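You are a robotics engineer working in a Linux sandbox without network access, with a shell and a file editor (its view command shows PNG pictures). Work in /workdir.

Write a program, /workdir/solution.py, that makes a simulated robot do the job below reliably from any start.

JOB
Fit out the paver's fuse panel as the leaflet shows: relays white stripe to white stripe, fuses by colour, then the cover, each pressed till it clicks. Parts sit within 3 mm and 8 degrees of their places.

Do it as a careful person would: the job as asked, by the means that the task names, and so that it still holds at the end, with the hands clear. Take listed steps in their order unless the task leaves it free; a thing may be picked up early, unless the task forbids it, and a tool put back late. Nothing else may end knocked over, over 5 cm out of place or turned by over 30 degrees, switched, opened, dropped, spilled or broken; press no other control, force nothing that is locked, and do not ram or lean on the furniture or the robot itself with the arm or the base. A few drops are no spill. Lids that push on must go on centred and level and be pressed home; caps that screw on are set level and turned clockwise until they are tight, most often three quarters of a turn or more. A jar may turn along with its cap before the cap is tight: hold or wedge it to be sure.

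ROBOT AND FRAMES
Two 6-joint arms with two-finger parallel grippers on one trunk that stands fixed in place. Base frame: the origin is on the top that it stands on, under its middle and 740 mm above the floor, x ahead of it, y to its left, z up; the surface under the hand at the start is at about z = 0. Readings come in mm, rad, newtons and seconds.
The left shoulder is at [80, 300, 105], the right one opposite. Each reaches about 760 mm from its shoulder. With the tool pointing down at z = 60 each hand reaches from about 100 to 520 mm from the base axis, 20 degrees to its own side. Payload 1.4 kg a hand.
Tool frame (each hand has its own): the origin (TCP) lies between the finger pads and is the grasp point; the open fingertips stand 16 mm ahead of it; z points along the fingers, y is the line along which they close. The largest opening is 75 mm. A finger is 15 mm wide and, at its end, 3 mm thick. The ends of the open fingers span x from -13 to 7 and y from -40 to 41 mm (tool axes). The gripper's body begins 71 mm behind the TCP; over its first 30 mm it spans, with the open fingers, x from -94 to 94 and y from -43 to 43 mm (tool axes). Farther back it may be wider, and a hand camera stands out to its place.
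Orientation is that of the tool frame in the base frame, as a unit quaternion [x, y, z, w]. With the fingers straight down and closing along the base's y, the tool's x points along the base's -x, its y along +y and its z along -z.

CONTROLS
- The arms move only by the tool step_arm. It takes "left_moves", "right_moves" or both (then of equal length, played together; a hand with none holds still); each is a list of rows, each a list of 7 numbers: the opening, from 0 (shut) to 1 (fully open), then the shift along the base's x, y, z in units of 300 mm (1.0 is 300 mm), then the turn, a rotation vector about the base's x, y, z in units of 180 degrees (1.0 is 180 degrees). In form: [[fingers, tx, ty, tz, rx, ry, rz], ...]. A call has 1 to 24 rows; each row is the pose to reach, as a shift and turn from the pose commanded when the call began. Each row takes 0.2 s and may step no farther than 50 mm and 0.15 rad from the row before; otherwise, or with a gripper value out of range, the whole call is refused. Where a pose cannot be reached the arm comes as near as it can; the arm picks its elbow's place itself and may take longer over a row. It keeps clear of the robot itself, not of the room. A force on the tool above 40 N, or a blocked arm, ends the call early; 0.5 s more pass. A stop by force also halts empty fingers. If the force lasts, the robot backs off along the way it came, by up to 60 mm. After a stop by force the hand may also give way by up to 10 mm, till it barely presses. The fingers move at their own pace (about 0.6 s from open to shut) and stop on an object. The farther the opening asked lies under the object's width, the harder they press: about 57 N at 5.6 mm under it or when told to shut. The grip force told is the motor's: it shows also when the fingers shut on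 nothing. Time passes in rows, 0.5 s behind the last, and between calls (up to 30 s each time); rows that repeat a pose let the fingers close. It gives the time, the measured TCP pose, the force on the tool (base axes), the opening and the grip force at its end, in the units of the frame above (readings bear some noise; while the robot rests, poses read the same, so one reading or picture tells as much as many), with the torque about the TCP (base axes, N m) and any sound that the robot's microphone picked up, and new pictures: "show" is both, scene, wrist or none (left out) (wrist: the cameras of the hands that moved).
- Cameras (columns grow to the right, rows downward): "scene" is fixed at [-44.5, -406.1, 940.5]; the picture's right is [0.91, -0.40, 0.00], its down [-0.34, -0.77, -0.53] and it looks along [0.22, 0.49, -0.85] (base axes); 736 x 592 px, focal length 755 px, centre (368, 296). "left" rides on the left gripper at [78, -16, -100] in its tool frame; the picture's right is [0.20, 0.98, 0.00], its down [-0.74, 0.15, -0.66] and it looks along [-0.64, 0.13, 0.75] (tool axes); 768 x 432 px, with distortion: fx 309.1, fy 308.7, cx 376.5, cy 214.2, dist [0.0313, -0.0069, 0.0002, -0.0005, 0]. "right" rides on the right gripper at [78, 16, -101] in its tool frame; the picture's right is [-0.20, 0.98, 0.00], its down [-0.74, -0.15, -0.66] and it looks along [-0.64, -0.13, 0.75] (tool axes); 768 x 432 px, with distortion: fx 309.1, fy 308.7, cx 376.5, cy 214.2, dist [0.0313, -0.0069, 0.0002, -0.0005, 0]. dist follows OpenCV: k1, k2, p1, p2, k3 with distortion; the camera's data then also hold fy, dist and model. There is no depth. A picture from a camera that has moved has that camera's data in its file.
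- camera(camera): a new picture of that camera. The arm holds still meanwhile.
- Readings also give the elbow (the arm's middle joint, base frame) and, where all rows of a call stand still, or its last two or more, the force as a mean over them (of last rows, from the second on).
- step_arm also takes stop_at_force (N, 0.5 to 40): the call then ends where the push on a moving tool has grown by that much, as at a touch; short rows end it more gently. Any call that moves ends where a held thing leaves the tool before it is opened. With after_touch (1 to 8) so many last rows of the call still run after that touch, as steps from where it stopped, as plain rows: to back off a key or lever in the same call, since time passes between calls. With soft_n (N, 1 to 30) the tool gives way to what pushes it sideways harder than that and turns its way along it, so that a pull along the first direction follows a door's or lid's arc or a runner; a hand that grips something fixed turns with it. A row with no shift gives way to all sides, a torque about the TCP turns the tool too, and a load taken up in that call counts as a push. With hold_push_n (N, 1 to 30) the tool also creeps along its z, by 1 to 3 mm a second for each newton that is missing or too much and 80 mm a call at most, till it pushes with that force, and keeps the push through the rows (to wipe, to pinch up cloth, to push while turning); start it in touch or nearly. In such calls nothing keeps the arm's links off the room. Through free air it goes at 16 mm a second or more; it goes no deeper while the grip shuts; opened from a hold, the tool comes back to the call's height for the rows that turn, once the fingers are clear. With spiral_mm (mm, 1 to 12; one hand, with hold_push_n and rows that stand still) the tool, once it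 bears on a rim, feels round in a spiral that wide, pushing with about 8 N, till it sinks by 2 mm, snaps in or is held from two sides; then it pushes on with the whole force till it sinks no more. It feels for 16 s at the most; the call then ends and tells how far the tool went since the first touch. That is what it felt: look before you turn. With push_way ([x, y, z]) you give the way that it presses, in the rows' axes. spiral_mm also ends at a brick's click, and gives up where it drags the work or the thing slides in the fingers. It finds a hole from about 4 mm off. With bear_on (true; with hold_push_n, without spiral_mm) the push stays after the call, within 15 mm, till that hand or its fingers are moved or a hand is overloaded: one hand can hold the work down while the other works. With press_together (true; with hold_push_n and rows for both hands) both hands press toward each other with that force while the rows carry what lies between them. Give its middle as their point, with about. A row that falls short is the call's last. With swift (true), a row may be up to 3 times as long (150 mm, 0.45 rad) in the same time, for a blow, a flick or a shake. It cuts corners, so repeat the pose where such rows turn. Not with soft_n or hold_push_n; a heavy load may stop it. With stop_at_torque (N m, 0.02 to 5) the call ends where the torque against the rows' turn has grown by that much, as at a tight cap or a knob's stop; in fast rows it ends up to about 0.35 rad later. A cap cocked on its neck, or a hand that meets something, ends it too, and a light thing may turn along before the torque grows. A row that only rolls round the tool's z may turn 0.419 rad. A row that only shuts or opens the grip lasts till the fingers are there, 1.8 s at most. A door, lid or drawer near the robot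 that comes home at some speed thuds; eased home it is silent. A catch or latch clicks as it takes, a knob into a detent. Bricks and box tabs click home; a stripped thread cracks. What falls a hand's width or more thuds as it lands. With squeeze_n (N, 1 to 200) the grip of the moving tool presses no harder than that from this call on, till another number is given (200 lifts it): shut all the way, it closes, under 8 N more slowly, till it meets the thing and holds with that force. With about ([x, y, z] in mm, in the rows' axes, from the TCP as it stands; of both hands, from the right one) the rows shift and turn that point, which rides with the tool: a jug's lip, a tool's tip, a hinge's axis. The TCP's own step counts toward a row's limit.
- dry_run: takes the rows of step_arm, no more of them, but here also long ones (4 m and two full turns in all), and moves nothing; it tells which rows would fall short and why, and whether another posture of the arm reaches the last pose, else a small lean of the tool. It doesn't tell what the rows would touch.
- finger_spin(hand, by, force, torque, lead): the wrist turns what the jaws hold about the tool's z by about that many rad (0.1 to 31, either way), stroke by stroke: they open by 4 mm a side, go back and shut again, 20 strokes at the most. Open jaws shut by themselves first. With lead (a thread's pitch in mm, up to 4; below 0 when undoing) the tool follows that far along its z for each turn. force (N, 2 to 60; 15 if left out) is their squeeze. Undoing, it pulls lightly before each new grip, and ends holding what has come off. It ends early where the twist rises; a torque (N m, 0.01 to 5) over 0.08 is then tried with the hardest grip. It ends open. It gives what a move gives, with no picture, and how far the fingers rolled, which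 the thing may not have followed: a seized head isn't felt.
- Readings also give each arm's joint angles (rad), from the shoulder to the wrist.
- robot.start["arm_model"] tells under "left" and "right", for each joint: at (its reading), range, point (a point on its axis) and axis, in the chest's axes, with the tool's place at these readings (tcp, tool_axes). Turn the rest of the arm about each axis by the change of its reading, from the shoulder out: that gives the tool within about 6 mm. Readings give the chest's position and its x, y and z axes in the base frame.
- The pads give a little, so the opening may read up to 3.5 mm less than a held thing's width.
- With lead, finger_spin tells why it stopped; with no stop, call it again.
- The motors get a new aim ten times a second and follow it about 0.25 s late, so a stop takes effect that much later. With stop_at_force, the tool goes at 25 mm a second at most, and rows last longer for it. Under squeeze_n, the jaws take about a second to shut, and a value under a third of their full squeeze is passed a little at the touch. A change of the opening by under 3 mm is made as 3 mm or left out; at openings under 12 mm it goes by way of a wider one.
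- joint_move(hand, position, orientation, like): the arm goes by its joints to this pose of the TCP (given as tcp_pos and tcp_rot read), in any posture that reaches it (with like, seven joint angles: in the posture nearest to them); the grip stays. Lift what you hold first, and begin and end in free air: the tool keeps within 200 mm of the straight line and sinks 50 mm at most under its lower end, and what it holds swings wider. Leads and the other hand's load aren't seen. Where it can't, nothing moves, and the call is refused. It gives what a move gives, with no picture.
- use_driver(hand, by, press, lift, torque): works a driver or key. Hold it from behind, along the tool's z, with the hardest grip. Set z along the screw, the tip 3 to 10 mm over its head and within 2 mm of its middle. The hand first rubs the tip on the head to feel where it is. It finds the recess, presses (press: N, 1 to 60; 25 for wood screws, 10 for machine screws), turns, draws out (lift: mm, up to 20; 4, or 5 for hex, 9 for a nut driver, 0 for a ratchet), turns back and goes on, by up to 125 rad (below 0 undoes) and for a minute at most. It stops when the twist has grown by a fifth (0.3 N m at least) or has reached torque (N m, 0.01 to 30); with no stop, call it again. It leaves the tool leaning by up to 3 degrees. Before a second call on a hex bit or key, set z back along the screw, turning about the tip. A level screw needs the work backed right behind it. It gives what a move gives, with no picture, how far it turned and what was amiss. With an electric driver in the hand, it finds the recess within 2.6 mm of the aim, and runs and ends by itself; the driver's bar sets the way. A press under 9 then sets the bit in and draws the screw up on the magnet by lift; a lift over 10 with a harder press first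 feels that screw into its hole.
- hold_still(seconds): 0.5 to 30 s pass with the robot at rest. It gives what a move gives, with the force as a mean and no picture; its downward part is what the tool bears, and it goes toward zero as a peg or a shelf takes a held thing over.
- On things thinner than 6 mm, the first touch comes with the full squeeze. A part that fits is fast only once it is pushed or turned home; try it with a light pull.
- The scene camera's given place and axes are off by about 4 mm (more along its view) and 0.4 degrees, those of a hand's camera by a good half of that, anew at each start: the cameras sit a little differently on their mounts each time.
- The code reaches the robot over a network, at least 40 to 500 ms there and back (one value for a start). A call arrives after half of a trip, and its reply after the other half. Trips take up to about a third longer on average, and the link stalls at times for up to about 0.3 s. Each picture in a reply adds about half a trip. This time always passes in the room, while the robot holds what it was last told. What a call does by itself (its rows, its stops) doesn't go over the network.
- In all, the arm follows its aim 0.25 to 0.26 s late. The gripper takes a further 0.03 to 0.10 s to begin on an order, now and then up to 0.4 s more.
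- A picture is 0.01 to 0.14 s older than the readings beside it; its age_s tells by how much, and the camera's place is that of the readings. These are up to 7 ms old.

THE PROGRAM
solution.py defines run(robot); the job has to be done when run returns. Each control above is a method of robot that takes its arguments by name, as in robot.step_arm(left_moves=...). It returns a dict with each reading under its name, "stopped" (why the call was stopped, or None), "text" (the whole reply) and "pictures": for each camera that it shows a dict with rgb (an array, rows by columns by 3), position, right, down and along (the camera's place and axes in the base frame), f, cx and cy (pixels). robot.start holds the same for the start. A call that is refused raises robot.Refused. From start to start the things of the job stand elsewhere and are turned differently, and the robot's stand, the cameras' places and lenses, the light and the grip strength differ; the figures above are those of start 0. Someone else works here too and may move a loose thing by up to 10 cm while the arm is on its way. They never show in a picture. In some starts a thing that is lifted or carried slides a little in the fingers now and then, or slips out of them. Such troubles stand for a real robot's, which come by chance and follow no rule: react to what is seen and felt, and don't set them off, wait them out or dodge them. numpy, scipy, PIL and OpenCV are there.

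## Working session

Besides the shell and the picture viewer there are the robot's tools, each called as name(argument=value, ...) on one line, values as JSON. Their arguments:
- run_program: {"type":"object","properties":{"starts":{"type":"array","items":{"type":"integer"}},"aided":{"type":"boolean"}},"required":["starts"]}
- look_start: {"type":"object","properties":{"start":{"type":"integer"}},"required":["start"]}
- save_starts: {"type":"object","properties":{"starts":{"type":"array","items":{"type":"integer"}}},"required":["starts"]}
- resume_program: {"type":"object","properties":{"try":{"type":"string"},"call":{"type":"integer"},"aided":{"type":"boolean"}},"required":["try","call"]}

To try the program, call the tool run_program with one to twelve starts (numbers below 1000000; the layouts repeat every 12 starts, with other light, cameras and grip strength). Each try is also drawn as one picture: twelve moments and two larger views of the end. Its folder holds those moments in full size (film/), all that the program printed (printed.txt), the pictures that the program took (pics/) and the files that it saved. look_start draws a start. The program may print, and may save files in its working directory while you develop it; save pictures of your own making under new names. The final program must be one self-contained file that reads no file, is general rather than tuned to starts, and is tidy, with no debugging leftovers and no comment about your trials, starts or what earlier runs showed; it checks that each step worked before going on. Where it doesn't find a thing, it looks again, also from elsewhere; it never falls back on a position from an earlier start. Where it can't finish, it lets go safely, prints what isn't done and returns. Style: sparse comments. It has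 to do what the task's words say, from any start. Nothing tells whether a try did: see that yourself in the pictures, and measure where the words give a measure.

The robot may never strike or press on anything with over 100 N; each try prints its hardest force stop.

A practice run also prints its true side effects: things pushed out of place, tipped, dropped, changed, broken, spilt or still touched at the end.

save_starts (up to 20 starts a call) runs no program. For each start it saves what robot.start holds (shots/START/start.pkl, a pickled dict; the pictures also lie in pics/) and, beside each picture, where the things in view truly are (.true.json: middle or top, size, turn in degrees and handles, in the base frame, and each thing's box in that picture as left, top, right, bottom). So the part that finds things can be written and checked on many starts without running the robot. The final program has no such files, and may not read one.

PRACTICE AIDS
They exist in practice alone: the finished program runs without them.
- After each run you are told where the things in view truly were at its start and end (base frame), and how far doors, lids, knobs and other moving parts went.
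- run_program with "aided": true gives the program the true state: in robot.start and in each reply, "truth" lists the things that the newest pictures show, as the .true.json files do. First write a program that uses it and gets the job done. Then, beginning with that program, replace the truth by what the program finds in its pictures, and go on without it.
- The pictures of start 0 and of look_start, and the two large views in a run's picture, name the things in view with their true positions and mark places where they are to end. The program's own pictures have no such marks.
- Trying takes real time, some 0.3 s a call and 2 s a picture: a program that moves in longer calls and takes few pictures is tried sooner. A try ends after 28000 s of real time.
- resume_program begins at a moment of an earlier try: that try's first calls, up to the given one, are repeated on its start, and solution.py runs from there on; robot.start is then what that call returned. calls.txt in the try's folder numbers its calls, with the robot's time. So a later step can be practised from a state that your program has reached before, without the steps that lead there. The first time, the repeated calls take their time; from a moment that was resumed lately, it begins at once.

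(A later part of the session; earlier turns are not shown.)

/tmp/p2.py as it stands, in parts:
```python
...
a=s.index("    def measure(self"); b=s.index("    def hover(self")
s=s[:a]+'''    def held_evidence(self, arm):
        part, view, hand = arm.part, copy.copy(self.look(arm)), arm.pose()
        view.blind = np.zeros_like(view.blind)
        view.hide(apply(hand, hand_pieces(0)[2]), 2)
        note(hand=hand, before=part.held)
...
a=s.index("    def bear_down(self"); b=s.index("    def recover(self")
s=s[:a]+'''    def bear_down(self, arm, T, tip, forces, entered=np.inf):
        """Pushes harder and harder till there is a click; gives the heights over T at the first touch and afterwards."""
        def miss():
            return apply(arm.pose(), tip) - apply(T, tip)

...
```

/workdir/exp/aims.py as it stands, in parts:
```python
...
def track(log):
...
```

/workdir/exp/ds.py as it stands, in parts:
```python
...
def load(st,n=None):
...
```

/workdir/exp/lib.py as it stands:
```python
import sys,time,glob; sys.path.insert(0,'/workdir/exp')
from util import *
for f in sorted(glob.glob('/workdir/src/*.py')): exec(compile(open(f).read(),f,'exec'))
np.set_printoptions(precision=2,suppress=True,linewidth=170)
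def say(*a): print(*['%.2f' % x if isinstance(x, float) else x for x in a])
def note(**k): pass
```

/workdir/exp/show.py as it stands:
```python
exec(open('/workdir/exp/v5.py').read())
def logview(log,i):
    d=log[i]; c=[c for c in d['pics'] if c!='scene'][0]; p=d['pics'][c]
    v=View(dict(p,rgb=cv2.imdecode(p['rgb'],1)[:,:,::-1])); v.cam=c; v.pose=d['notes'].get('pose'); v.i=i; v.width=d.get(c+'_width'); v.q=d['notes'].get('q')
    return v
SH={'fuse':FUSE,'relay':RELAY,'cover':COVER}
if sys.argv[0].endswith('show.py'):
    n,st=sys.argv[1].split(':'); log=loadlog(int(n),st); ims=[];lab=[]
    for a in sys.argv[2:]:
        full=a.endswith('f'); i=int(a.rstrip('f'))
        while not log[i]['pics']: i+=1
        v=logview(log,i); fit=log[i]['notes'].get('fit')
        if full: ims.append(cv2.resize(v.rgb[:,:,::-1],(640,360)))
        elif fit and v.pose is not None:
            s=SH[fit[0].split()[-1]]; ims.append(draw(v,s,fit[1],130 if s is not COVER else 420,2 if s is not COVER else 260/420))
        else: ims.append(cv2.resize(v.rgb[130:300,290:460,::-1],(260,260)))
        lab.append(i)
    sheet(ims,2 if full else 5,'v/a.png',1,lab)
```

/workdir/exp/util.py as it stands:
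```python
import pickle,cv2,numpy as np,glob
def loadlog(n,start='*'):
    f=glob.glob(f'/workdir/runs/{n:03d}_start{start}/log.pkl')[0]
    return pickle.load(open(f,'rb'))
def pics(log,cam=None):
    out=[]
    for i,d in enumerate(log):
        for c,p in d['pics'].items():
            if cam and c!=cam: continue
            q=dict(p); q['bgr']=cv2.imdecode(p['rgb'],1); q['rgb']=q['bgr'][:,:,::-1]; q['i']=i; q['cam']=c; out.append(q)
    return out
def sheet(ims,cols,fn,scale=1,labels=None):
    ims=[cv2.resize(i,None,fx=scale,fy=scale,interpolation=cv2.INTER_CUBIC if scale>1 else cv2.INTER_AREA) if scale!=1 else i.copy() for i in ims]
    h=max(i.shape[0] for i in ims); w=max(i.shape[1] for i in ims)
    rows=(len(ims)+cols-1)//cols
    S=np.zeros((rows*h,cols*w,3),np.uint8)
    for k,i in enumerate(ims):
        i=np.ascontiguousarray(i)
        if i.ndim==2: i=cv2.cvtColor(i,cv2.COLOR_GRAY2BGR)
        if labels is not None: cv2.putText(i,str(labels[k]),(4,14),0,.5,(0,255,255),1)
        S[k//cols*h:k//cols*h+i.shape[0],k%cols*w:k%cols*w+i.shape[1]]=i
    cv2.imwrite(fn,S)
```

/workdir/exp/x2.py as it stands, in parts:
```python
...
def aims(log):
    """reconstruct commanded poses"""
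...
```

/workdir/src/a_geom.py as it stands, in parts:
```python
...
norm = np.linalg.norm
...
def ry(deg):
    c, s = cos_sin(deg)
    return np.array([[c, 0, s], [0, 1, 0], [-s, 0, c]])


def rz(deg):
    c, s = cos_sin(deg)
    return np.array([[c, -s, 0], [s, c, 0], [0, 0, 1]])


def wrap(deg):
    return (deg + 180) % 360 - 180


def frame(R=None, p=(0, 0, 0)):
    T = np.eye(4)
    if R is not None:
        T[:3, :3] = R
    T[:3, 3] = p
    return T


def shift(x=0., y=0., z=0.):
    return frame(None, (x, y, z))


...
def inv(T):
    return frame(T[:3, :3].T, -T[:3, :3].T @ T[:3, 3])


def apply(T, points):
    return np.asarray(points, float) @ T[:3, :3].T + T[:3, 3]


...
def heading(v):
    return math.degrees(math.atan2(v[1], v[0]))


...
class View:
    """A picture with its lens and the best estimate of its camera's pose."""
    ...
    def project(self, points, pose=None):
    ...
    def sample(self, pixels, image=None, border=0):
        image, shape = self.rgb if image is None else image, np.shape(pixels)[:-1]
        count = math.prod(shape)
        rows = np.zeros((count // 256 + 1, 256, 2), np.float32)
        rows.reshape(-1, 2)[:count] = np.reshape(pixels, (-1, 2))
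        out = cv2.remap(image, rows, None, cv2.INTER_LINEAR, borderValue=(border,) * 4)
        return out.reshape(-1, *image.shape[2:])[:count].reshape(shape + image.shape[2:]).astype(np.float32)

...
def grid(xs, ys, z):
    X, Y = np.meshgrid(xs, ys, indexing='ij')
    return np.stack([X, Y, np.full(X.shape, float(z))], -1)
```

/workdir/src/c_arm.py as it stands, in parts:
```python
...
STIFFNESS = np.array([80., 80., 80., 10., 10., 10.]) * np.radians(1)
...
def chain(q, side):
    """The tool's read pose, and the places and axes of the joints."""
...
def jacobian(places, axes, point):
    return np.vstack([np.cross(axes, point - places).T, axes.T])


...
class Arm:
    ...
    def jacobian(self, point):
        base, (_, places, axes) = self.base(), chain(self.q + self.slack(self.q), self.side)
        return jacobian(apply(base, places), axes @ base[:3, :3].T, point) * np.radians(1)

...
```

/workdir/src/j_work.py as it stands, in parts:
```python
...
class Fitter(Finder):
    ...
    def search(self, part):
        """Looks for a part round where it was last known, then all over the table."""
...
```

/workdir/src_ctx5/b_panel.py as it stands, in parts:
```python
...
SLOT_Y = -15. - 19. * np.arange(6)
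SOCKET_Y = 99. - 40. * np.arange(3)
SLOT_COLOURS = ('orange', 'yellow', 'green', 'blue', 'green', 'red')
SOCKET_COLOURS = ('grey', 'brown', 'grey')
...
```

View /workdir/v/a.png

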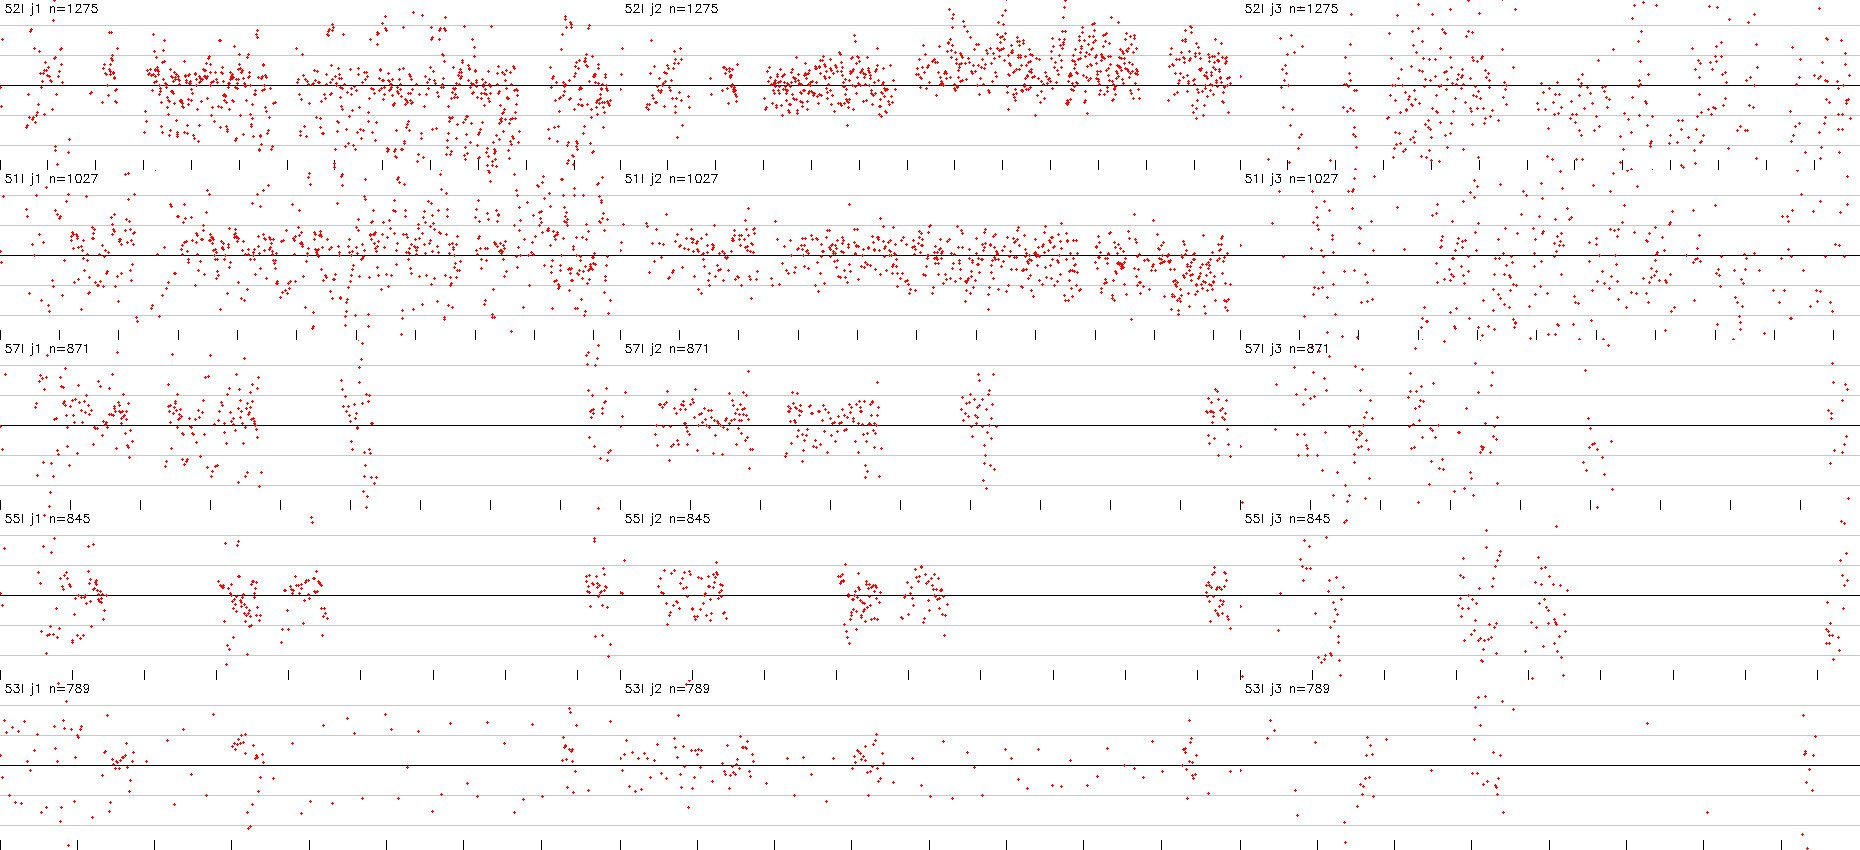

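```bash
cd /workdir; python - <<'E'
import sys; sys.argv=['x']
exec(open('/workdir/exp/aims.py').read())
log=loadlog(20,53); tr=track(log)
ks=[k for k in tr if tr[k]['h']=='left']
for k in [k for k in ks if 330<k<420]:
    r=tr[k]; print(k,r['rows'],r['q'].round(1),(r['aim']-r['q']).round(1),r['F'],r['T'][:3,3].round())
print([ (log[k]['time_s']) for k in range(0,4)],[log[k]['call'][0] for k in range(4)])
log=loadlog(20,52); tr=track(log)
for k in [k for k in tr if tr[k]['h']=='left' and 545<k<640]:
    r=tr[k]; side=1; T,pl,ax=chain(r['q'],side); J=jacobian(pl,ax,T[:3,3]); tau=J.T@np.r_[r['F']*1e-3,log[k]['left_moment']]
    print(k,r['rows'],r['q'].round(),(r['aim']-r['q']).round(1)[1:4],(-tau/STIFFNESS).round(1)[1:3],r['T'][:3,3].round())
E
```

```text
332 5 [ 83.2  23.8 117.1  48.6 134.4 -78.5] [-0.5  0.9  1.3 -2.1  0.9 -1. ] [-1.5  0.1  3.5] [241.  28.  35.]
333 4 [ 83.2  23.7 117.9  47.7 134.4 -78.8] [-0.5  1.   0.6 -1.2  0.9 -0.6] [-2.1 -1.6  4.1] [240.  29.  33.]
335 6 [ 83.   18.4 113.6  57.  134.4 -79.2] [-0.3 -1.6 -1.   1.4  0.9 -0.6] [-0.9 -0.2 -4.3] [242.  28.  77.]
337 24 [ 19.5  -8.6  89.3  76.3 115.7 -44.9] [-0.9 -1.1 -1.   1.2 -1.6  0.9] [ 0.9 -0.8 -3.5] [344. 306. 259.]
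339 24 [-58.8 -23.8  70.3  85.6  91.5  -4.1] [ 0.1  0.5  0.3  1.3 -0.5  1.3] [ 1.  -1.6 -0.8] [156. 474. 365.]
341 6 [-65.2 -11.3  76.6  86.4  88.8  -0.5] [-0.4  0.5  0.7  1.3  0.2  1.4] [1.8 0.  2.8] [164. 517. 288.]
354 6 [-65.2 -11.9  76.4  86.3  90.2   0.2] [-0.3 -0.9 -1.2  1.4  0.8  0.7] [-0.2  0.4 -3.5] [160. 518. 292.]
378 6 [-65.6 -11.5  75.7  86.4  89.7  -0.3] [ 0.1  0.6 -0.5  1.3 -0.8 -0.6] [-0.2 -2.8 -3.5] [160. 520. 293.]
390 6 [-65.1 -11.7  76.2  86.5  90.2   0.3] [ 0.6 -1.2  1.1  1.2  0.8  0.6] [0.1 5.9 7. ] [161. 517. 291.]
402 6 [-64.9 -12.1  76.8  86.3  90.2  -0.1] [ 0.4 -0.8  0.5  1.4  0.8 -0.8] [0.6 4.8 6.1] [161. 516. 291.]
419 6 [-64.8 -11.5  76.   86.6  89.8  -0.4] [ 0.4  0.6 -0.8  1.1 -0.9 -0.4] [-2.8 -2.4 -7.9] [162. 517. 291.]
[0.0, 0.9, 1.9, 4.0] ['start', 'joint_move', 'joint_move', 'step_arm']
546 2 [ 30.   7. 106.  60.  76. -55.] [-1.4  0.7 -0.7] [0.6 1.8] [325. 145.  84.]
547 2 [ 29.   7. 106.  60.  76. -55.] [-0.6 -1.4 -0.7] [-0.8 -1.2] [325. 144.  85.]
548 2 [ 30.   7. 105.  60.  76. -55.] [-0.6 -1.1 -0.9] [-0.8 -1.2] [327. 143.  87.]
549 2 [ 29.   7. 105.  61.  76. -55.] [-0.6 -0.7  1.1] [-0.4 -0.4] [325. 144.  87.]
550 5 [ 29.   7. 107.  59.  76. -55.] [ 1.3  0.6 -1. ] [0.6 0.5] [327. 143.  80.]
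551 4 [ 30.   7. 107.  59.  76. -55.] [1.8 1.4 1.8] [1.1 0.8] [326. 143.  78.]
552 4 [ 30.   8. 107.  58.  76. -55.] [2.2 2.1 2.2] [2.2 2.2] [325. 143.  74.]
553 4 [ 30.   8. 107.  58.  76. -55.] [2.9 2.9 2.1] [3.1 3.3] [325. 143.  72.]
554 4 [ 30.   8. 108.  57.  76. -55.] [3.5 2.9 2.7] [3.2 3.1] [324. 144.  68.]
555 4 [ 30.   7. 108.  57.  76. -54.] [0.8 1.  0.2] [1.6 1.8] [325. 142.  69.]
556 4 [ 30.   7. 109.  57.  76. -54.] [0.9 0.6 0.2] [0.7 0.7] [323. 143.  68.]
557 6 [ 30.   7. 100.  66.  76. -55.] [-1.5 -1.4  1.7] [-0.7 -0.5] [325. 143. 110.]
559 24 [ 85. -31. 139.  44.  92.   5.] [-1.3  1.  -1.3] [0.3 1.1] [81. 90. 81.]
561 7 [ 94. -37. 145.  41.  95.  15.] [-1.   1.1 -1.5] [0.5 1.6] [48. 99. 70.]
563 4 [ 94. -38. 150.  35.  94.  14.] [-0.5  1.  -0.7] [0.5 1.7] [47. 97. 54.]
565 2 [ 93. -36. 150.  35.  94.  14.] [-0.2  0.4  2.2] [-0.1 -0.2] [49. 99. 47.]
568 3 [ 93. -36. 152.  32.  94.  14.] [-1.7  1.1 -0.7] [0.5 1.5] [49. 98. 38.]
570 2 [ 95. -37. 152.  32.  94.  14.] [-1.5  1.4  1.9] [0.6 2. ] [45. 98. 40.]
572 2 [ 94. -37. 152.  32.  94.  14.] [-0.6  0.5  3. ] [0.  0.4] [47. 97. 40.]
575 6 [ 93. -38. 142.  43.  93.  14.] [-1.1 -1.1  1.7] [-0.5 -1. ] [49. 96. 86.]
620 9 [ 91. -26. 138.  45.  89.   5.] [ 0.6 -1.3  1.5] [-0.6 -1.7] [50. 96. 65.]
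622 4 [ 91. -24. 141.  41.  89.   5.] [ 0.5  1.1 -1.5] [0.4 0.6] [50. 93. 48.]
624 3 [ 91. -23. 144.  37.  89.   5.] [ 0.6  0.9 -1.3] [0.4 0.6] [49. 93. 35.]
626 3 [ 91. -21. 146.  34.  89.   5.] [ 0.1  1.7 -2. ] [0.4 0.8] [48. 92. 23.]
628 2 [ 91. -22. 147.  33.  89.   5.] [-1.2  1.6 -1.7] [0.5 1.7] [48. 93. 22.]
629 6 [ 91. -22. 147.  33.  89.   5.] [-1.1  1.5 -1.7] [0.4 1.3] [48. 93. 22.]
631 8 [ 90. -26. 137.  46.  88.   4.] [-1.  -0.5  0.9] [-0.6 -0.7] [51. 92. 70.]
633 22 [ 54. -15. 131.  68. 110. 106.] [ 0.6 -0.7  0.9] [-0.4 -1.2] [187. 152.  64.]
635 5 [ 55. -13. 136.  61. 110. 107.] [ 0.6  1.7 -2. ] [0.3 0.4] [186. 149.  36.]
637 2 [ 55. -14. 137.  61. 111. 107.] [-1.1  1.6 -2.1] [0.3 1.2] [186. 153.  34.]
639 3 [ 55. -12. 138.  58. 111. 107.] [ 0.6  1.5 -2.3] [0.4 0.5] [186. 150.  24.]
```

```bash
cd /workdir; cat > exp/check.py <<'E'
exec(open('/workdir/exp/lib.py').read())
KNOWN={0:shift(330,150),4:shift(330,150),6:shift(330,150),1:shift(330,50),2:shift(330,50),7:shift(330,50),8:shift(330,50),9:shift(330,0),10:shift(330,-50),11:shift(330,-50),3:frame(rz(-45),(410,155,0)),5:frame(rz(45),(410,-155,0))}
n=int(sys.argv[1])
for f in sorted(glob.glob('/workdir/runs/%03d_start*/log.pkl'%n)):
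    st=int(f.split('start')[1].split('/')[0]); log=pickle.load(open(f,'rb')); W=KNOWN[st%12]; last={}
    want=[(c+' relay',y,35) for c,y in zip(SOCKET_COLOURS,SOCKET_Y)]+[(c+' fuse',y,41) for c,y in zip(SLOT_COLOURS,SLOT_Y)]+[('cover',0,46)]
    for i,d in enumerate(log):
        for t in d.get('truth') or []:
            c=apply(inv(W),t['centre'])
            for k,(name,y,z) in enumerate(want):
                if t['name'].endswith(name) and norm(c-(0,y,z))<9: last[k]=(i,c-(0,y,z),t)
    s=''
    for k,(name,y,z) in enumerate(want):
        if k not in last: s+=' | %s MISSING'%name; continue
        i,e,t=last[k]; s+=' | %.1f y%s t%s'%(norm(e),round(wrap(t.get('yaw',t.get('turn',0))-heading(W[:,0]))) ,t.get('tilt',''))
    print(st,s)
if len(sys.argv)>2: print(last[0])
E
python exp/check.py 20 v
```

```text
48  | 0.0 y-90 t2 | 0.0 y-90 t2 | 0.0 y-90 t2 | 1.0 y90 t0 | 1.0 y90 t0 | 0.0 y90 t0 | 1.0 y90 t0 | 1.0 y90 t0 | 0.0 y90 t1 | 0.0 y-90 t0
49  | 0.0 y-90 t2 | 0.0 y-90 t2 | 0.0 y-90 t2 | 1.0 y-90 t0 | 1.0 y-90 t0 | 0.0 y-90 t0 | 1.0 y-90 t0 | 1.0 y-90 t0 | 1.0 y-90 t0 | 0.0 y-90 t0
51  | 1.0 y-90 t2 | 0.4 y-90 t1 | 0.8 y-90 t2 | 0.7 y-90 t0 | 1.4 y-90 t0 | 0.7 y-90 t0 | 0.9 y-90 t0 | 1.8 y-90 t0 | 0.8 y-90 t0 | 1.0 y90 t0
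52  | 0.0 y-90 t1 | 0.0 y-89 t1 | 0.0 y-89 t1 | 0.0 y90 t1 | 1.4 y90 t0 | 0.0 y90 t1 | 0.0 y90 t1 | 0.0 y-90 t0 | 0.0 y90 t0 | 0.0 y90 t0
53  | 1.0 y-90 t1 | 1.0 y-90 t2 | 0.6 y-90 t1 | 0.7 y90 t1 | 1.0 y90 t0 | 0.7 y90 t0 | 1.1 y90 t0 | 0.7 y90 t0 | 1.4 y90 t0 | 1.0 y-90 t0
54  | 0.0 y-90 t1 | 0.0 y-90 t1 | 0.0 y-90 t2 | 1.0 y90 t0 | 0.0 y90 t1 | 0.0 y90 t0 | 1.0 y90 t0 | 0.0 y90 t0 | 1.0 y90 t0 | 0.0 y-90 t0
55  | 0.0 y-89 t1 | 0.0 y-90 t2 | 0.0 y-90 t1 | 1.0 y-90 t0 | 1.0 y-90 t0 | 1.0 y-90 t0 | 0.0 y-90 t0 | 0.0 y-90 t0 | 0.0 y-90 t0 | 0.0 y-90 t0
56  | 0.0 y-90 t2 | 0.0 y-90 t2 | 0.0 y-90 t1 | 1.0 y90 t0 | 0.0 y-90 t0 | 1.4 y-90 t0 | 0.0 y-90 t0 | 1.0 y90 t0 | 1.0 y90 t0 | 0.0 y90 t0
57  | 0.0 y-90 t0 | 0.0 y-90 t1 | 0.0 y-89 t1 | 0.0 y90 t1 | 0.0 y-90 t1 | 1.0 y90 t0 | 0.0 y-90 t1 | 1.0 y-90 t0 | 1.0 y-90 t0 | 0.0 y-90 t0
58  | 0.0 y-90 t2 | 0.0 y-90 t2 | 0.0 y-90 t1 | 1.0 y-90 t0 | 0.0 y-90 t0 | 0.0 y-90 t0 | 1.0 y-90 t0 | 1.0 y-90 t1 | 0.0 y-90 t0 | 0.0 y90 t0
59  | 0.0 y-89 t1 | 0.0 y-90 t1 | 0.0 y-91 t1 | 0.0 y-90 t0 | 1.0 y-90 t0 | 1.0 y-90 t1 | 1.0 y-90 t0 | 0.0 y-90 t0 | 0.0 y-90 t0 | 0.0 y90 t0
(819, array([0., 0., 0.]), {'name': 'grey relay', 'centre': [330.0, 49.0, 35.0], 'size': [28.0, 28.0, 38.0], 'yaw': -89.0, 'tilt': 1, 'foot_top_z': [16.0, 55.0]})
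```

```bash
cd /workdir; python - <<'E'
import sys; sys.argv=['x']
exec(open('/workdir/exp/lib.py').read())
best=[]
for st in (48,49,54,56,58):
    log=loadlog(20,st)
    import re
    m=re.search(r'leaflet \[\s*(\S+)\s+(\S+)\s+\S+\s*\] (\S+)',open('runs/020_start%d/say.txt'%st).read())
    L=frame(rz(float(m.group(3))),(float(m.group(1)),float(m.group(2)),0))@frame(ry(-60))
    for i,d in enumerate(log):
        if d['pics'] and 'pose' in d['notes']:
            c=[c for c in d['pics'] if c!='scene'][0]; p=d['pics'][c]
            v=View(dict(p,rgb=np.zeros((432,768,3),np.uint8))); v.pose=d['notes']['pose']
            P=apply(L,grid(np.linspace(10,130,4),np.linspace(-200,200,9),0)).reshape(-1,3)
            px=v.project(P); ok=((P-v.pose[:3,3])@v.pose[:3,2]>50)&(px>0).all(1)&(px<v.size).all(1)
            best.append((ok.mean()**3/norm(P.mean(0)-v.pose[:3,3]),st,i,L,v.pose,p))
best.sort(key=lambda e:-e[0]); ims=[]
for _,st,i,L,pose,p in best[:4]:
    v=View(dict(p,rgb=cv2.imdecode(p['rgb'],1))); v.pose=pose
    ims.append(v.sample(v.project(apply(L,grid(np.arange(160,0,-.5),np.arange(212,-212,-.5),0)))).astype(np.uint8)); print(st,i)
sheet(ims,2,'v/a.png',1)
E
```

```text
54 970
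54 978
58 548
58 511
```

View /workdir/v/a.png

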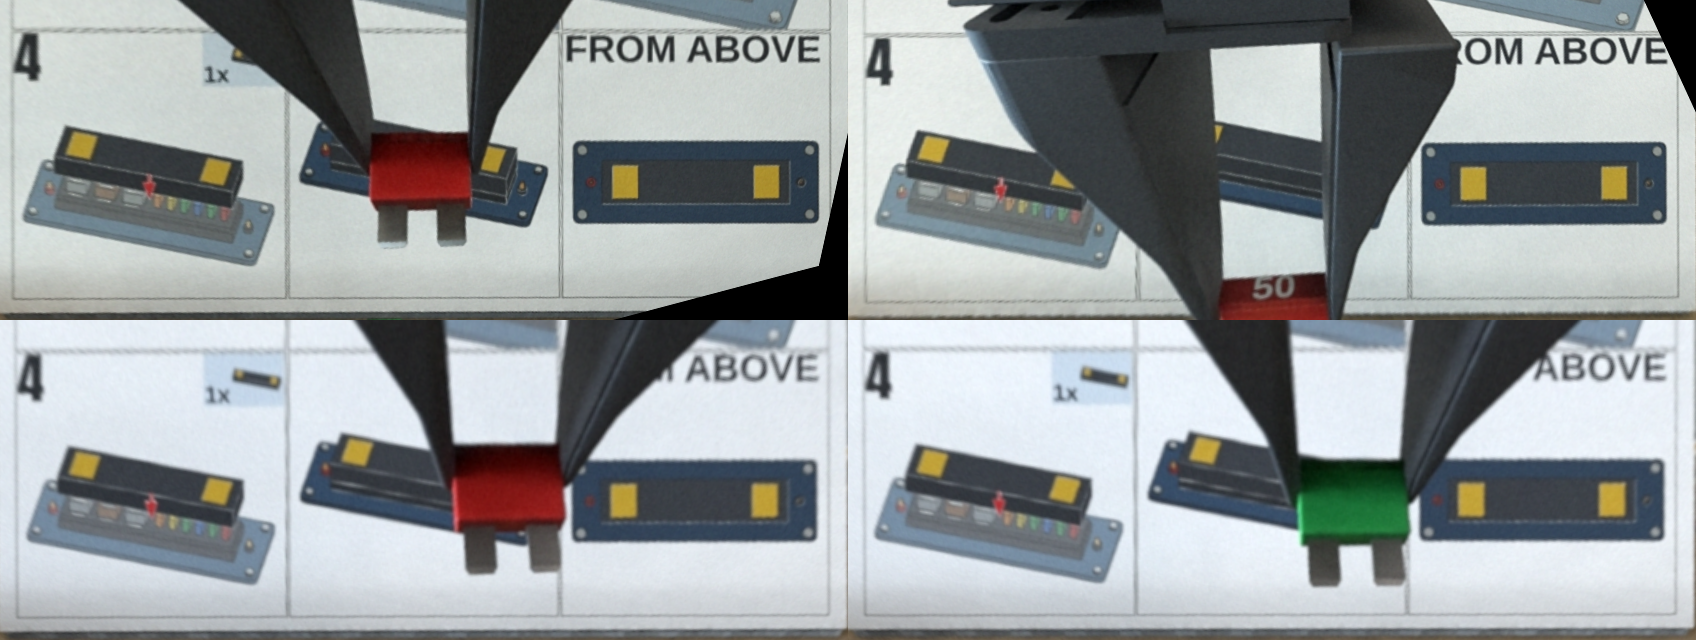

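```bash
cd /workdir; awk '/^\[9[1-9][0-9]\]|^\[10[0-9][0-9]\]/' runs/020_start51/say.txt | grep -v "way round" | cut -c1-120 | head -70; grep -B8 -A3 "missed it" runs/020_start57/say.txt runs/020_start59/say.txt | grep -v "way round" | cut -c24-150
```

```text
[910]   down 26 [ 0.38  0.82  0.6   0.05 -0.3   0.06]
[912]   down 13 [-0.52  0.37 -0.7   0.07 -0.25  0.03]
[915]   down 0 [ 0.15  0.82 -0.65 -0.11 -0.13  0.08]
[916] gripped 58.40 58.60
[917] measure cover 3.40 lean 0 [-3.3 -0.2 -4.5] 0.97 err [ 0.2 -0.1  0.2] tilt 1/1
[917] == cover insert left 0.08 [ 0.  3. 60.] tilt 0 t=1563
[923] track cover 1.84 lean 0 [-2.2  0.1 -3.6] 1.08 err [ 0.6 -0.5 -0.2] tilt 1/1
[926]   down 26.00 [ 0.36  0.22  0.64  0.03 -0.2   0.2 ]
[929]   down 13.00 [ 0.17 -0.25 -2.29 -0.17  0.13  0.08]
[930] track cover 0.82 lean 0 [-2.9  0.1 -3.5] 1.06 err [ 0.3 -1.1 -1.2] tilt 0/0
[939]   down 10.50 [ 0.77  0.39  0.58  0.12 -0.   -0.18]
[941]   push 4 [-1.96 -1.07  6.89  0.03  0.22 -0.11] None
[942]   push 9 [-2.78 -2.01  6.08 -0.13  0.41 -0.14] None
[943]   push 13 [-3.48 -3.29  5.3  -0.2   0.48 -0.31] None
[944] inserted False 6.89 [-1.17 -2.36  7.1   0.23 -0.09 -0.31]
[946]   down 13.00 [ 0.01 -1.34  1.09 -0.07 -0.14 -0.07]
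[947] track cover 0.86 lean 0 [-2.2  0.1 -3.5] 1.08 err [ 1.  -0.2 -0.4] tilt 0/0
[956]   down 10.50 [ 0.8   0.08  1.13  0.15 -0.26 -0.03]
[958]   push 4 [-2.   -1.24  6.86 -0.14  0.36 -0.09] None
[959]   push 9 [-3.32 -1.79  5.94 -0.27  0.58 -0.05] None
[960]   push 13 [-4.2  -2.07  5.1  -0.33  0.73 -0.08] None
[961]   push 17 [-5.33 -3.34  3.93 -0.47  1.01 -0.15] None
[962]   push 21 [-5.96 -3.91  0.36 -0.71  1.37 -0.2 ] None
[963]   push 25 [-6.04 -4.2  -0.83 -0.71  1.23 -0.2 ] None
[964]   push 29 [-6.99 -3.6  -1.3  -0.82  1.18 -0.05] None
[965] inserted False 6.86 [-2.55 -0.62  6.57 -0.   -0.4  -0.05]
[967]   down 13.00 [ 1.02 -0.22 -0.24 -0.02 -0.12 -0.08]
[968] track cover 1.36 lean -0 [-0.8  0.1 -3.7] 1.07 err [ 0.4  1.5 -0.5] tilt 0/0
[972]   down 10.50 [ 0.02 -0.02 -0.3   0.09  0.24 -0.04]
[974]   push 4 [-1.66 -2.97  7.03 -0.21  0.26 -0.1 ] None
[975]   push 9 [-2.95 -2.17  6.16 -0.38  0.5  -0.08] None
[976]   push 13 [-3.52 -3.57  5.55 -0.41  0.61 -0.11] None
[977] inserted False 7.03 [-1.91 -0.32  7.4  -0.07  0.14 -0.  ]
[981]   down 13.00 [-3.63 -0.11 -2.86  0.18  0.72 -0.15]
[982] track cover 0.66 lean -0 [-0.1  0.1 -3.9] 1.04 err [-0.2  1.5 -1.3] tilt 1/1
[990]   down 10.50 [0.24 0.07 0.35 0.1  0.01 0.01]
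[992]   push 4 [-3.04 -1.62  7.37 -0.29  0.5   0.22] None
[993]   push 9 [-3.18 -2.71  6.8  -0.33  0.63  0.  ] None
[994]   push 13 [-3.96 -2.9   5.85 -0.46  0.69  0.11] None
[995]   push 17 [-5.8  -3.08  4.21 -0.66  0.95  0.12] None
[996]   push 21 [-6.4  -4.07  1.76 -0.75  1.14  0.01] None
[997]   push 25 [-6.71 -4.93 -0.25 -0.84  1.3  -0.07] None
[998]   push 29 [-7.15 -5.01 -0.55 -0.99  1.41 -0.02] None
[999] inserted False 7.37 [-2.95 -3.21  7.22 -0.13 -0.06  0.1 ]
[1002] == cover insert left 0.30 [ 0. -0. 60.] tilt 0 t=1691
[1008] track cover 1.01 lean -0 [-0.1 -0.  -4.1] 0.68 err [ 0.2 -2.5 -0.1] tilt 1/0
[1010]   down 26.00 [-0.09  0.72 -0.39  0.22  0.06  0.22]
[1012]   down 13.00 [-0.28  0.78  0.01  0.1   0.1  -0.1 ]
[1013] track cover 1.90 lean -1 [-0.1  0.4 -3.6] 0.69 err [ 0.5 -2.6 -0.2] tilt 1/1
[1016]   down 10.50 [-0.46 -0.06 -0.01 -0.05  0.04  0.12]
[1018]   push 4 [-0.07 -1.61  1.22 -0.31 -0.09 -0.29] None
[1019]   push 9 [-0.29 -0.51  0.09 -0.12 -0.14 -0.19] None
[1020]   push 13 [-1.16 -0.8  -2.21 -0.18 -0.29 -0.27] snap
[1021] inserted True 1.22 [-0.67 -1.58 -1.11 -0.27 -0.54 -0.26]
t-[369] == orange fuse take right 5.59 [ -78. -111.   22.] tilt 34 t=491
t-[377] sight right reach 1.82 [ 0.34  0.4  -0.51  0.04 -0.03 -0.06]
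t-[377] recheck orange fuse 0.83 [0.76 0.91 1.  ] err [-0.5  0.8  0. ] tilt 101/102
t-[378]   down 26 [ 0.73 -0.73 -0.67  0.24 -0.09  0.03]
t-[379]   down 13 [ 0.15 -0.97 -0.74  0.04  0.09 -0.11]
t-[383]   down 0 [ 0.78 -0.81  0.65  0.03 -0.24  0.1 ]
t-[384] gripped 8.10 28.60
t:orange fuse: the fingers missed it
t-[386] == orange fuse take right 6.34 [ -72. -115.   23.] tilt 13 t=784
t-[388] sight right reach 1.13 [ 0.74  0.13 -0.76  0.2  -0.22  0.07]

t-[146] recheck grey relay 39.95 [0.64 1.   1.  ] err [-2.4 -5.9 -0.1] tilt 90/90
t-[146] == grey relay take right 4.80 [-173. -376.   24.] tilt 15 t=336
t-[148] recheck grey relay 0.59 [0.63 1.   1.  ] err [-2.3 -6.  -0.1] tilt 90/90
t-[150]   down 26 [-0.22 -0.02 -0.41  0.06  0.12  0.1 ]
t-[156]   down 13 [ 0.71  1.49  0.68  0.45 -0.22 -0.19]
t-[162]   down 0 [ 0.67 -0.48 -1.05 -0.24 -0.32 -0.1 ]
t-[163] gripped 42.50 27.80
t:grey relay: the fingers missed it
t-[175] == grey relay take right 5.66 [-172. -379.   23.] tilt 30 t=357
t-[177] recheck grey relay 7.90 [0.63 1.   1.  ] err [-3.9 -7.2 -0.1] tilt 90/90
```

```bash
cd /workdir; python exp/show.py 20:51 120f 146f; cp v/a.png v/b.png; python exp/show.py 20:55 153f;  cp v/a.png v/c.png; python exp/show.py 20:54 464f; python - <<'E'
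import cv2,numpy as np
a,b,c=[cv2.imread('/workdir/v/%s.png'%n) for n in 'abc']
cv2.imwrite('/workdir/v/a.png',np.vstack([b,np.hstack([c[:,:640],a[:,:640]])]))
E
```

```text
(no output)
```

View /workdir/v/a.png

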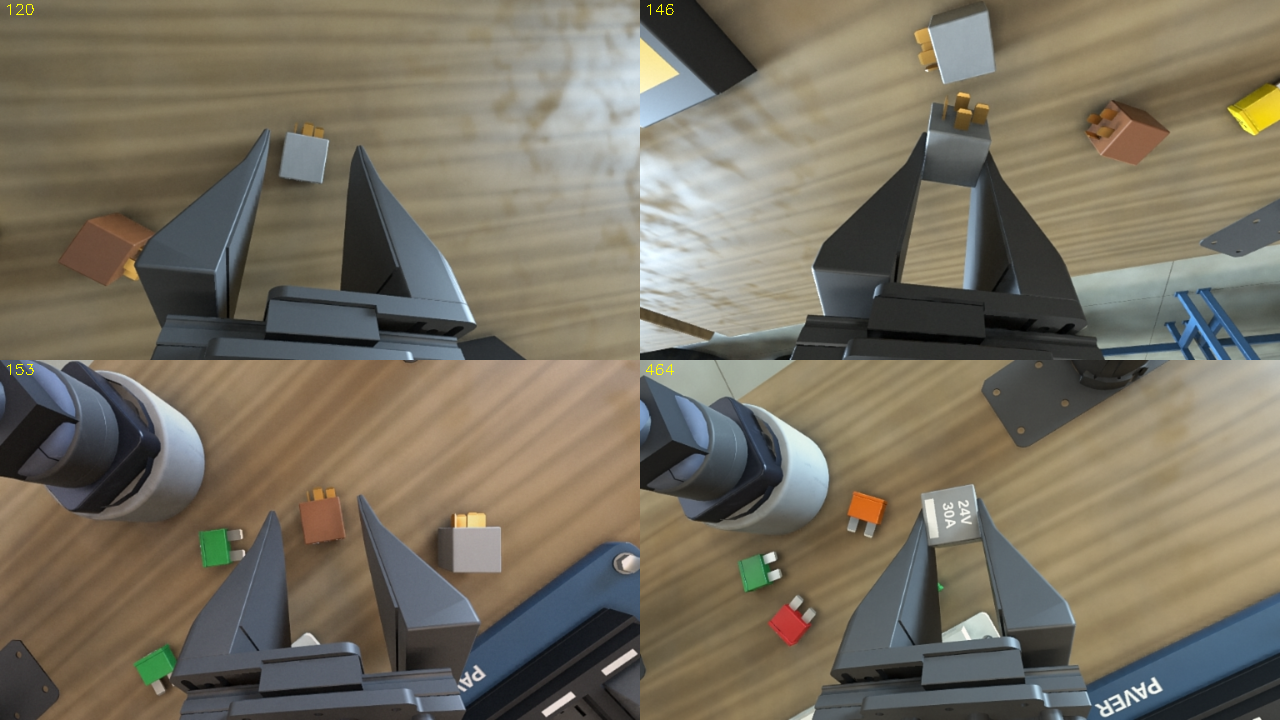

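```bash
cd /workdir; python exp/aims.py 20:51 120-140; python exp/aims.py 20:55 153-172; python exp/aims.py 20:54 464-476; python exp/aims.py 20:52 792-796; grep -n "grey relay" runs/020_start51/say.txt | head -24 | cut -c1-120
```

```text
[ -1.  32.  94.  77. 126. -56.]
121 l 4 tip [339.7 456.2  23.8] dq [ 0.01  1.3   2.39 -4.01  0.1  -0.45] off [ 0.43  1.18  0.9  -1.38  0.81 -1.01] F [1. 0. 3.]
122 l 2 tip [340.4 455.   19.8] dq [-0.04  0.21  0.18 -0.64 -0.6  -0.56] off [ 0.14  1.14  0.35 -0.97 -0.95 -0.82] F [-1.  0.  2.]
123 l 3 tip [340.  455.8   9.9] dq [ 0.08  1.08  1.11 -2.11  0.54  0.81] off [ 0.45  1.24  0.8  -1.07  0.9   0.55] F [0. 1. 3.]
124 l 3 tip [339.9 456.7   2.7] dq [-0.01  0.86  0.72 -1.42  0.33 -0.33] off [ 0.46  1.79  1.12 -2.08  0.57 -0.93] F [1. 0. 6.]
125 l 6 tip [341.  457.   46.2] dq [ 0.03 -3.82 -4.59  8.59  0.11 -0.39] off [ 0.42 -1.58 -1.09  1.23  0.46 -0.55] F [-1.  2. -4.]
127 r 6 tip [ 168.8 -534.8  256.9] dq [-64.13 -43.38 -17.32   8.45 -36.29  56.55] off [-0.24 -0.77  0.69  1.5  -0.86  0.79] F [ 2. -4.  6.]
129 l 7 tip [339.2 454.7  40.1] dq [ 64.2   43.43  18.29  -9.6   35.62 -56.1 ] off [ 0.35  1.12  0.51 -0.91 -0.91  0.81] F [-0.  2.  3.]
130 l 4 tip [340.2 456.3  22.7] dq [-0.02  1.22  2.4  -4.16  0.48 -0.7 ] off [ 0.37  1.22  0.76 -1.02  0.85 -0.91] F [0. 0. 4.]
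131 l 3 tip [339.2 456.3   9.9] dq [ 0.01  1.21  1.38 -2.47  0.04  0.06] off [ 0.36  1.31  0.57 -1.04  0.8  -0.97] F [0. 0. 4.]
132 l 3 tip [339.4 457.    2.2] dq [ 0.    0.87  0.68 -1.53  0.23 -0.18] off [ 0.36  1.85  0.92 -1.96  0.58 -0.79] F [0. 0. 7.]
133 l 6 tip [340.3 457.1  45.1] dq [ 0.02 -4.04 -4.25  8.19  0.09 -0.09] off [ 0.33 -1.43 -1.45  1.68  0.49 -0.7 ] F [-0.  0. -4.]
135 r 6 tip [ 170.4 -535.6  255.4] dq [-63.82 -42.24 -18.57   9.55 -36.24  57.13] off [ 0.46  0.83 -1.31  1.51  0.94  0.67] F [-3.  3. -8.]
137 l 16 tip [348.  433.8  26.3] dq [ 48.23  26.06  25.43 -20.7    0.62 -78.87] off [-0.53 -1.38  0.43 -0.68 -0.92 -0.9 ] F [7. 2. 2.]
138 l 3 tip [349.5 434.1  10.9] dq [-0.1   1.01  2.27 -3.44 -0.17  0.21] off [-0.37  0.99  1.   -1.34 -0.75  0.94] F [ 0. -1.  4.]
139 l 3 tip [348.8 435.2  -2.3] dq [-0.02  0.79  2.17 -2.98  0.32 -0.01] off [-0.35  1.04  0.83 -1.21  0.97  0.94] F [ 1. -0.  4.]
140 l 3 tip [348.2 435.7 -14.9] dq [-0.07  0.78  2.03 -2.9   0.08  0.03] off [-0.29  1.24  0.66 -1.16  0.9   0.9 ] F [ 1. -1.  4.]
[ 57.  23. 104.  50.  48.  87.]
154 r 4 tip [111.3  96.   33.3] dq [ 0.16  1.47  2.38 -3.62  0.03 -0.43] off [ 0.27  1.8   0.38 -0.97 -1.02 -1.15] F [ 1. -0.  3.]
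155 r 2 tip [111.3  95.3  27.5] dq [-0.08  1.4  -0.61  0.49 -0.07 -0.84] off [ 0.22  1.18 -1.14  0.92  1.28 -0.44] F [-5. -7. -1.]
156 r 2 tip [113.5  96.3  27.5] dq [-0.05 -0.07 -0.22 -0.04  0.45  0.54] off [ 0.26 -1.61 -0.49 -1.3   1.16  1.  ] F [ 0. -1. -2.]
157 r 3 tip [111.9  97.3  18.5] dq [ 0.18  0.74  1.48 -2.72 -0.33  0.41] off [ 0.26  1.17  1.05 -1.39 -1.11  0.62] F [ 2. -1.  4.]
158 r 3 tip [113.7  96.4  15.3] dq [-0.49  0.18  0.95 -1.29 -0.49 -0.  ] off [-0.31  2.45  1.28 -2.75 -0.61 -1.08] F [ 1. -0. 10.]
159 r 6 tip [115.6  96.4  56.6] dq [-0.24 -3.55 -5.2   9.15  0.01 -0.51] off [-0.2  -1.86 -1.14  1.43 -0.62 -0.32] F [ 0.  2. -4.]
164 r 24 tip [98.3 50.8 56. ] dq [ 15.97  -2.85 -13.29  12.22  22.91 -86.46] off [ 0.4   1.11 -1.02  1.17  1.38 -1.38] F [-3. -9. -3.]
166 r 22 tip [133.   90.8  37.5] dq [ 11.63   8.14  -9.68   4.12  17.45 -66.48] off [ 0.53  1.36 -1.27 -1.2   1.27 -0.36] F [ 0. -9. -2.]
[60. 42. 76. 71. 45. 79.]
465 r 5 tip [108.5 140.1  28. ] dq [ 0.02  1.91  3.7  -5.86 -0.08 -0.27] off [-0.43  1.72 -0.05 -0.56 -1.37 -0.92] F [-0.  1.  2.]
466 r 3 tip [108.9 141.5  21.4] dq [-0.01  0.44  0.86 -1.77 -0.16  0.32] off [-0.42  2.27  0.19 -0.93 -1.21 -1.22] F [0. 1. 5.]
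467 r 4 tip [108.9 141.6  21.8] dq [-0.05  0.13 -0.15  0.18 -0.23 -0.12] off [-0.37  2.13  0.34 -1.11 -0.97 -1.1 ] F [-0. -1.  5.]
468 r 6 tip [110.6 143.5  61.4] dq [-0.06 -1.71 -6.33  8.57  0.03 -0.29] off [-0.31 -2.5  -0.28  1.05 -1.   -0.59] F [-0.  1. -4.]
470 r 15 tip [ 18.4 142.8  49.9] dq [ 11.99 -15.58  27.83 -29.27   0.56  25.3 ] off [ 0.47 -2.08  0.99 -1.62  0.69  1.16] F [ 5.  7. -1.]
472 r 4 tip [ 17.5 142.7  27.4] dq [ 0.07  1.69  3.46 -6.11 -0.19  0.43] off [ 0.41  1.19  0.49 -1.31 -1.43  0.75] F [ 1. -1.  3.]
474 r 3 tip [ 16.8 142.7  16.9] dq [ 0.07  1.05  1.26 -2.63 -0.11  0.09] off [ 0.34  1.47  0.26 -1.08 -1.32  0.66] F [ 2. -1.  2.]
476 r 5 tip [ 20.8 145.8  13.1] dq [-0.44  0.7   0.12 -1.53 -0.1  -0.25] off [-0.36  1.42  0.15 -0.63 -1.22 -0.82] F [-2. -0.  4.]
[35. 24. 77. 66. 97. 39.]
793 l 6 tip [395.   67.9  40.9] dq [-0.61  0.19  6.9  -7.22  0.02  0.08] off [-0.51  1.19  1.8  -2.26  0.83  0.81] F [ 1. -1.  4.]
794 l 2 tip [391.2  69.9  35.8] dq [ 0.08 -0.03  1.14 -0.35  0.04  0.11] off [-0.28  0.6   1.95 -2.22  0.86  0.85] F [ 1. -1.  3.]
795 l 3 tip [395.6  67.8  29.5] dq [-0.03  0.4   0.93 -2.1   0.14  0.03] off [-0.54  1.18  1.96 -2.39  0.72  0.82] F [ 0. -0.  3.]
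796 l 4 tip [395.8  67.8  29.3] dq [-0.02  0.04 -0.02 -0.03 -0.   -0.02] off [-0.53  1.14  1.98 -2.36  0.72  0.84] F [-0. -0.  3.]
38:[96]   try grey relay [-68. 316.   4.] 0.54
39:[96]   fit grey relay [-64.81 302.85  19.53] [-0.95  0.32 -0.03] 2 0.24 0.85 0.15
40:[96]   try grey relay [ -4. 312.  14.] 0.42
41:[96]   fit grey relay [ -0.66 306.71  18.28] [-0.04  0.26  0.96] 2 0.24 0.91 0.01
42:[96]   try grey relay [  28. -148.   26.] 0.38
43:[96]   fit grey relay [  24.03 -145.7    11.84] [ 0.99 -0.02  0.15] 4 0.22 0.86 0.04
44:[96]   try grey relay [ 16. 136.  26.] 0.37
45:[96]   fit grey relay [ 29.21 141.73   7.64] [0.98 0.02 0.2 ] 3 0.23 0.88 0.30
46:[96]   try grey relay [120. 324.   4.] 0.37
47:[96]   fit grey relay [114.32 309.57  15.61] [ 0.99 -0.09  0.12] 3 0.21 0.85 0.30
48:[96]   try grey relay [ -20. -156.   26.] 0.31
49:[96]   fit grey relay [ -23.3  -151.34    5.61] [-0.03 -1.    0.03] 4 0.23 0.98 0.30
50:[96]   try grey relay [-60. 340.   4.] 0.28
51:[96]   fit grey relay [-59.09 326.47  14.41] [-0.99  0.14 -0.08] 2 0.17 0.71 0.30
52:[96]   try grey relay [-284. -172.   14.] 0.24
53:[96]   fit grey relay [-281.92 -182.23   18.61] [1.   0.02 0.02] 2 0.17 0.94 0.07
54:[96]   try grey relay [ 32. 152.  14.] 0.24
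55:[96]   fit grey relay [ 35.12 141.36  10.7 ] [ 0.7  -0.01  0.71] 4 0.26 0.91 0.30
56:[96]   try grey relay [-252.  172.   14.] 0.21
57:[96]   fit grey relay [-244.16  156.17   13.9 ] [ 0.96 -0.27  0.  ] 3 0.50 0.94 0.30
60:[96]   try grey relay [-68. 316.   4.] 0.54
61:[96]   fit grey relay [-64.81 302.85  19.53] [-0.95  0.32 -0.03] 2 0.24 0.85 0.15
62:[96]   try grey relay [ -4. 312.  14.] 0.42
63:[96]   fit grey relay [ -0.66 306.71  18.28] [-0.04  0.26  0.96] 2 0.24 0.91 0.01
```

```bash
cd /workdir; cat > exp/p5.py <<'E'
exec(open('/workdir/exp/aims.py').read())
KNOWN={0:shift(330,150),4:shift(330,150),6:shift(330,150),1:shift(330,50),2:shift(330,50),7:shift(330,50),8:shift(330,50),9:shift(330,0),10:shift(330,-50),11:shift(330,-50),3:frame(rz(-45),(410,155,0)),5:frame(rz(45),(410,-155,0))}
for st,iv,ic in ((51,120,124),(55,153,158),(54,464,466)):
    log=loadlog(20,st); tr=track(log); h=tr[ic]['h']; W=KNOWN[st%12]
    d=log[iv]; p=d['pics'][h]; v=View(dict(p,rgb=np.zeros((4,4,3),np.uint8)))
    C=d['notes']['pose']@inv(v.read); T=C@tr[ic]['T']
    print(st,'tcp',T[:3,3].round(1),'z axis',T[:3,2],'width',log[ic][h+'_width'],'F',tr[ic]['F'],log[ic][h+'_moment'])
    seen={}
    for e in log[:iv+1]:
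        for t in e.get('truth') or []:
            seen[t['name'],tuple((np.array(t['centre'])/30).round())]=t
    for t in list(d['truth'])+[t for t in seen.values() if t['name'] not in [u['name'] for u in d['truth']]]:
        c=apply(inv(W),t['centre']); l=apply(inv(T),c)
        if norm(l)<170: print('   ',t['name'],c.round(),'in tool',l.round(),t['size'],t['yaw'],t.get('tilt'))
    R=apply(inv(T),grid(np.array([-135,-95]),np.array([-289,-175,-61]),18).reshape(-1,3)); print(R.round())
E
python exp/p5.py
```

```text
51 tcp [-235.5  156.9   25.5] z axis [-0.62  0.19 -0.76] width 45.1 F [1.  0.4 6.5] [-0.64, -0.33, 0.05]
    grey relay [-248.  158.   14.] in tool [ 2. -3. 17.] [28.0, 28.0, 38.0] 118.0 90
    brown relay [-200.   36.   14.] in tool [ -59. -106.  -36.] [28.0, 28.0, 38.0] 5.0 90
    grey relay [-110.  119.   14.] in tool [-107.   -2.  -76.] [28.0, 28.0, 38.0] 38.0 90
[[-172. -400. -140.]
 [-148. -290. -119.]
 [-124. -181.  -97.]
 [-201. -389. -165.]
 [-177. -279. -144.]
 [-153. -170. -122.]]
55 tcp [-186.4   20.8   39. ] z axis [-0.54  0.36 -0.76] width 45.2 F [ 0.9 -0.3  9.6] [-0.78, -0.5, -0.05]
    yellow fuse [-69. -94.   8.] in tool [-143.  -32.  -81.] [9.0, 29.0, 34.0] 156.0 103
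    green fuse [-233.  -47.    4.] in tool [-21. -82.  28.] [9.0, 29.0, 34.0] 55.0 89
    brown relay [-197.   30.   14.] in tool [-6.  2. 28.] [28.0, 28.0, 38.0] 147.0 90
    grey relay [-116.   91.   14.] in tool [-32.  97.   6.] [28.0, 28.0, 38.0] 139.0 90
[[-174. -232. -122.]
 [-127. -136.  -81.]
 [ -80.  -41.  -41.]
 [-200. -210. -144.]
 [-153. -114. -103.]
 [-106.  -19.  -63.]]
54 tcp [-192.5  -22.2   50.8] z axis [-0.67  0.26 -0.7 ] width 27.2 F [0.  0.6 4.6] [-0.3, -0.32, -0.03]
    orange fuse [-257.  -91.    4.] in tool [ -9. -88.  57.] [9.0, 29.0, 34.0] -47.0 89
    yellow fuse [-74. -88.   4.] in tool [-127.  -18.  -64.] [9.0, 29.0, 34.0] -106.0 89
    green fuse [-182.  -80.    4.] in tool [-55. -50.  10.] [9.0, 29.0, 34.0] -165.0 89
    grey relay [-200.  -21.   68.] in tool [18. -2. -7.] [28.0, 28.0, 38.0] -21.0 1
[[-128. -228.  -86.]
 [ -99. -121.  -56.]
 [ -71.  -15.  -26.]
 [-154. -213. -112.]
 [-125. -107.  -82.]
 [ -97.   -1.  -52.]]
```

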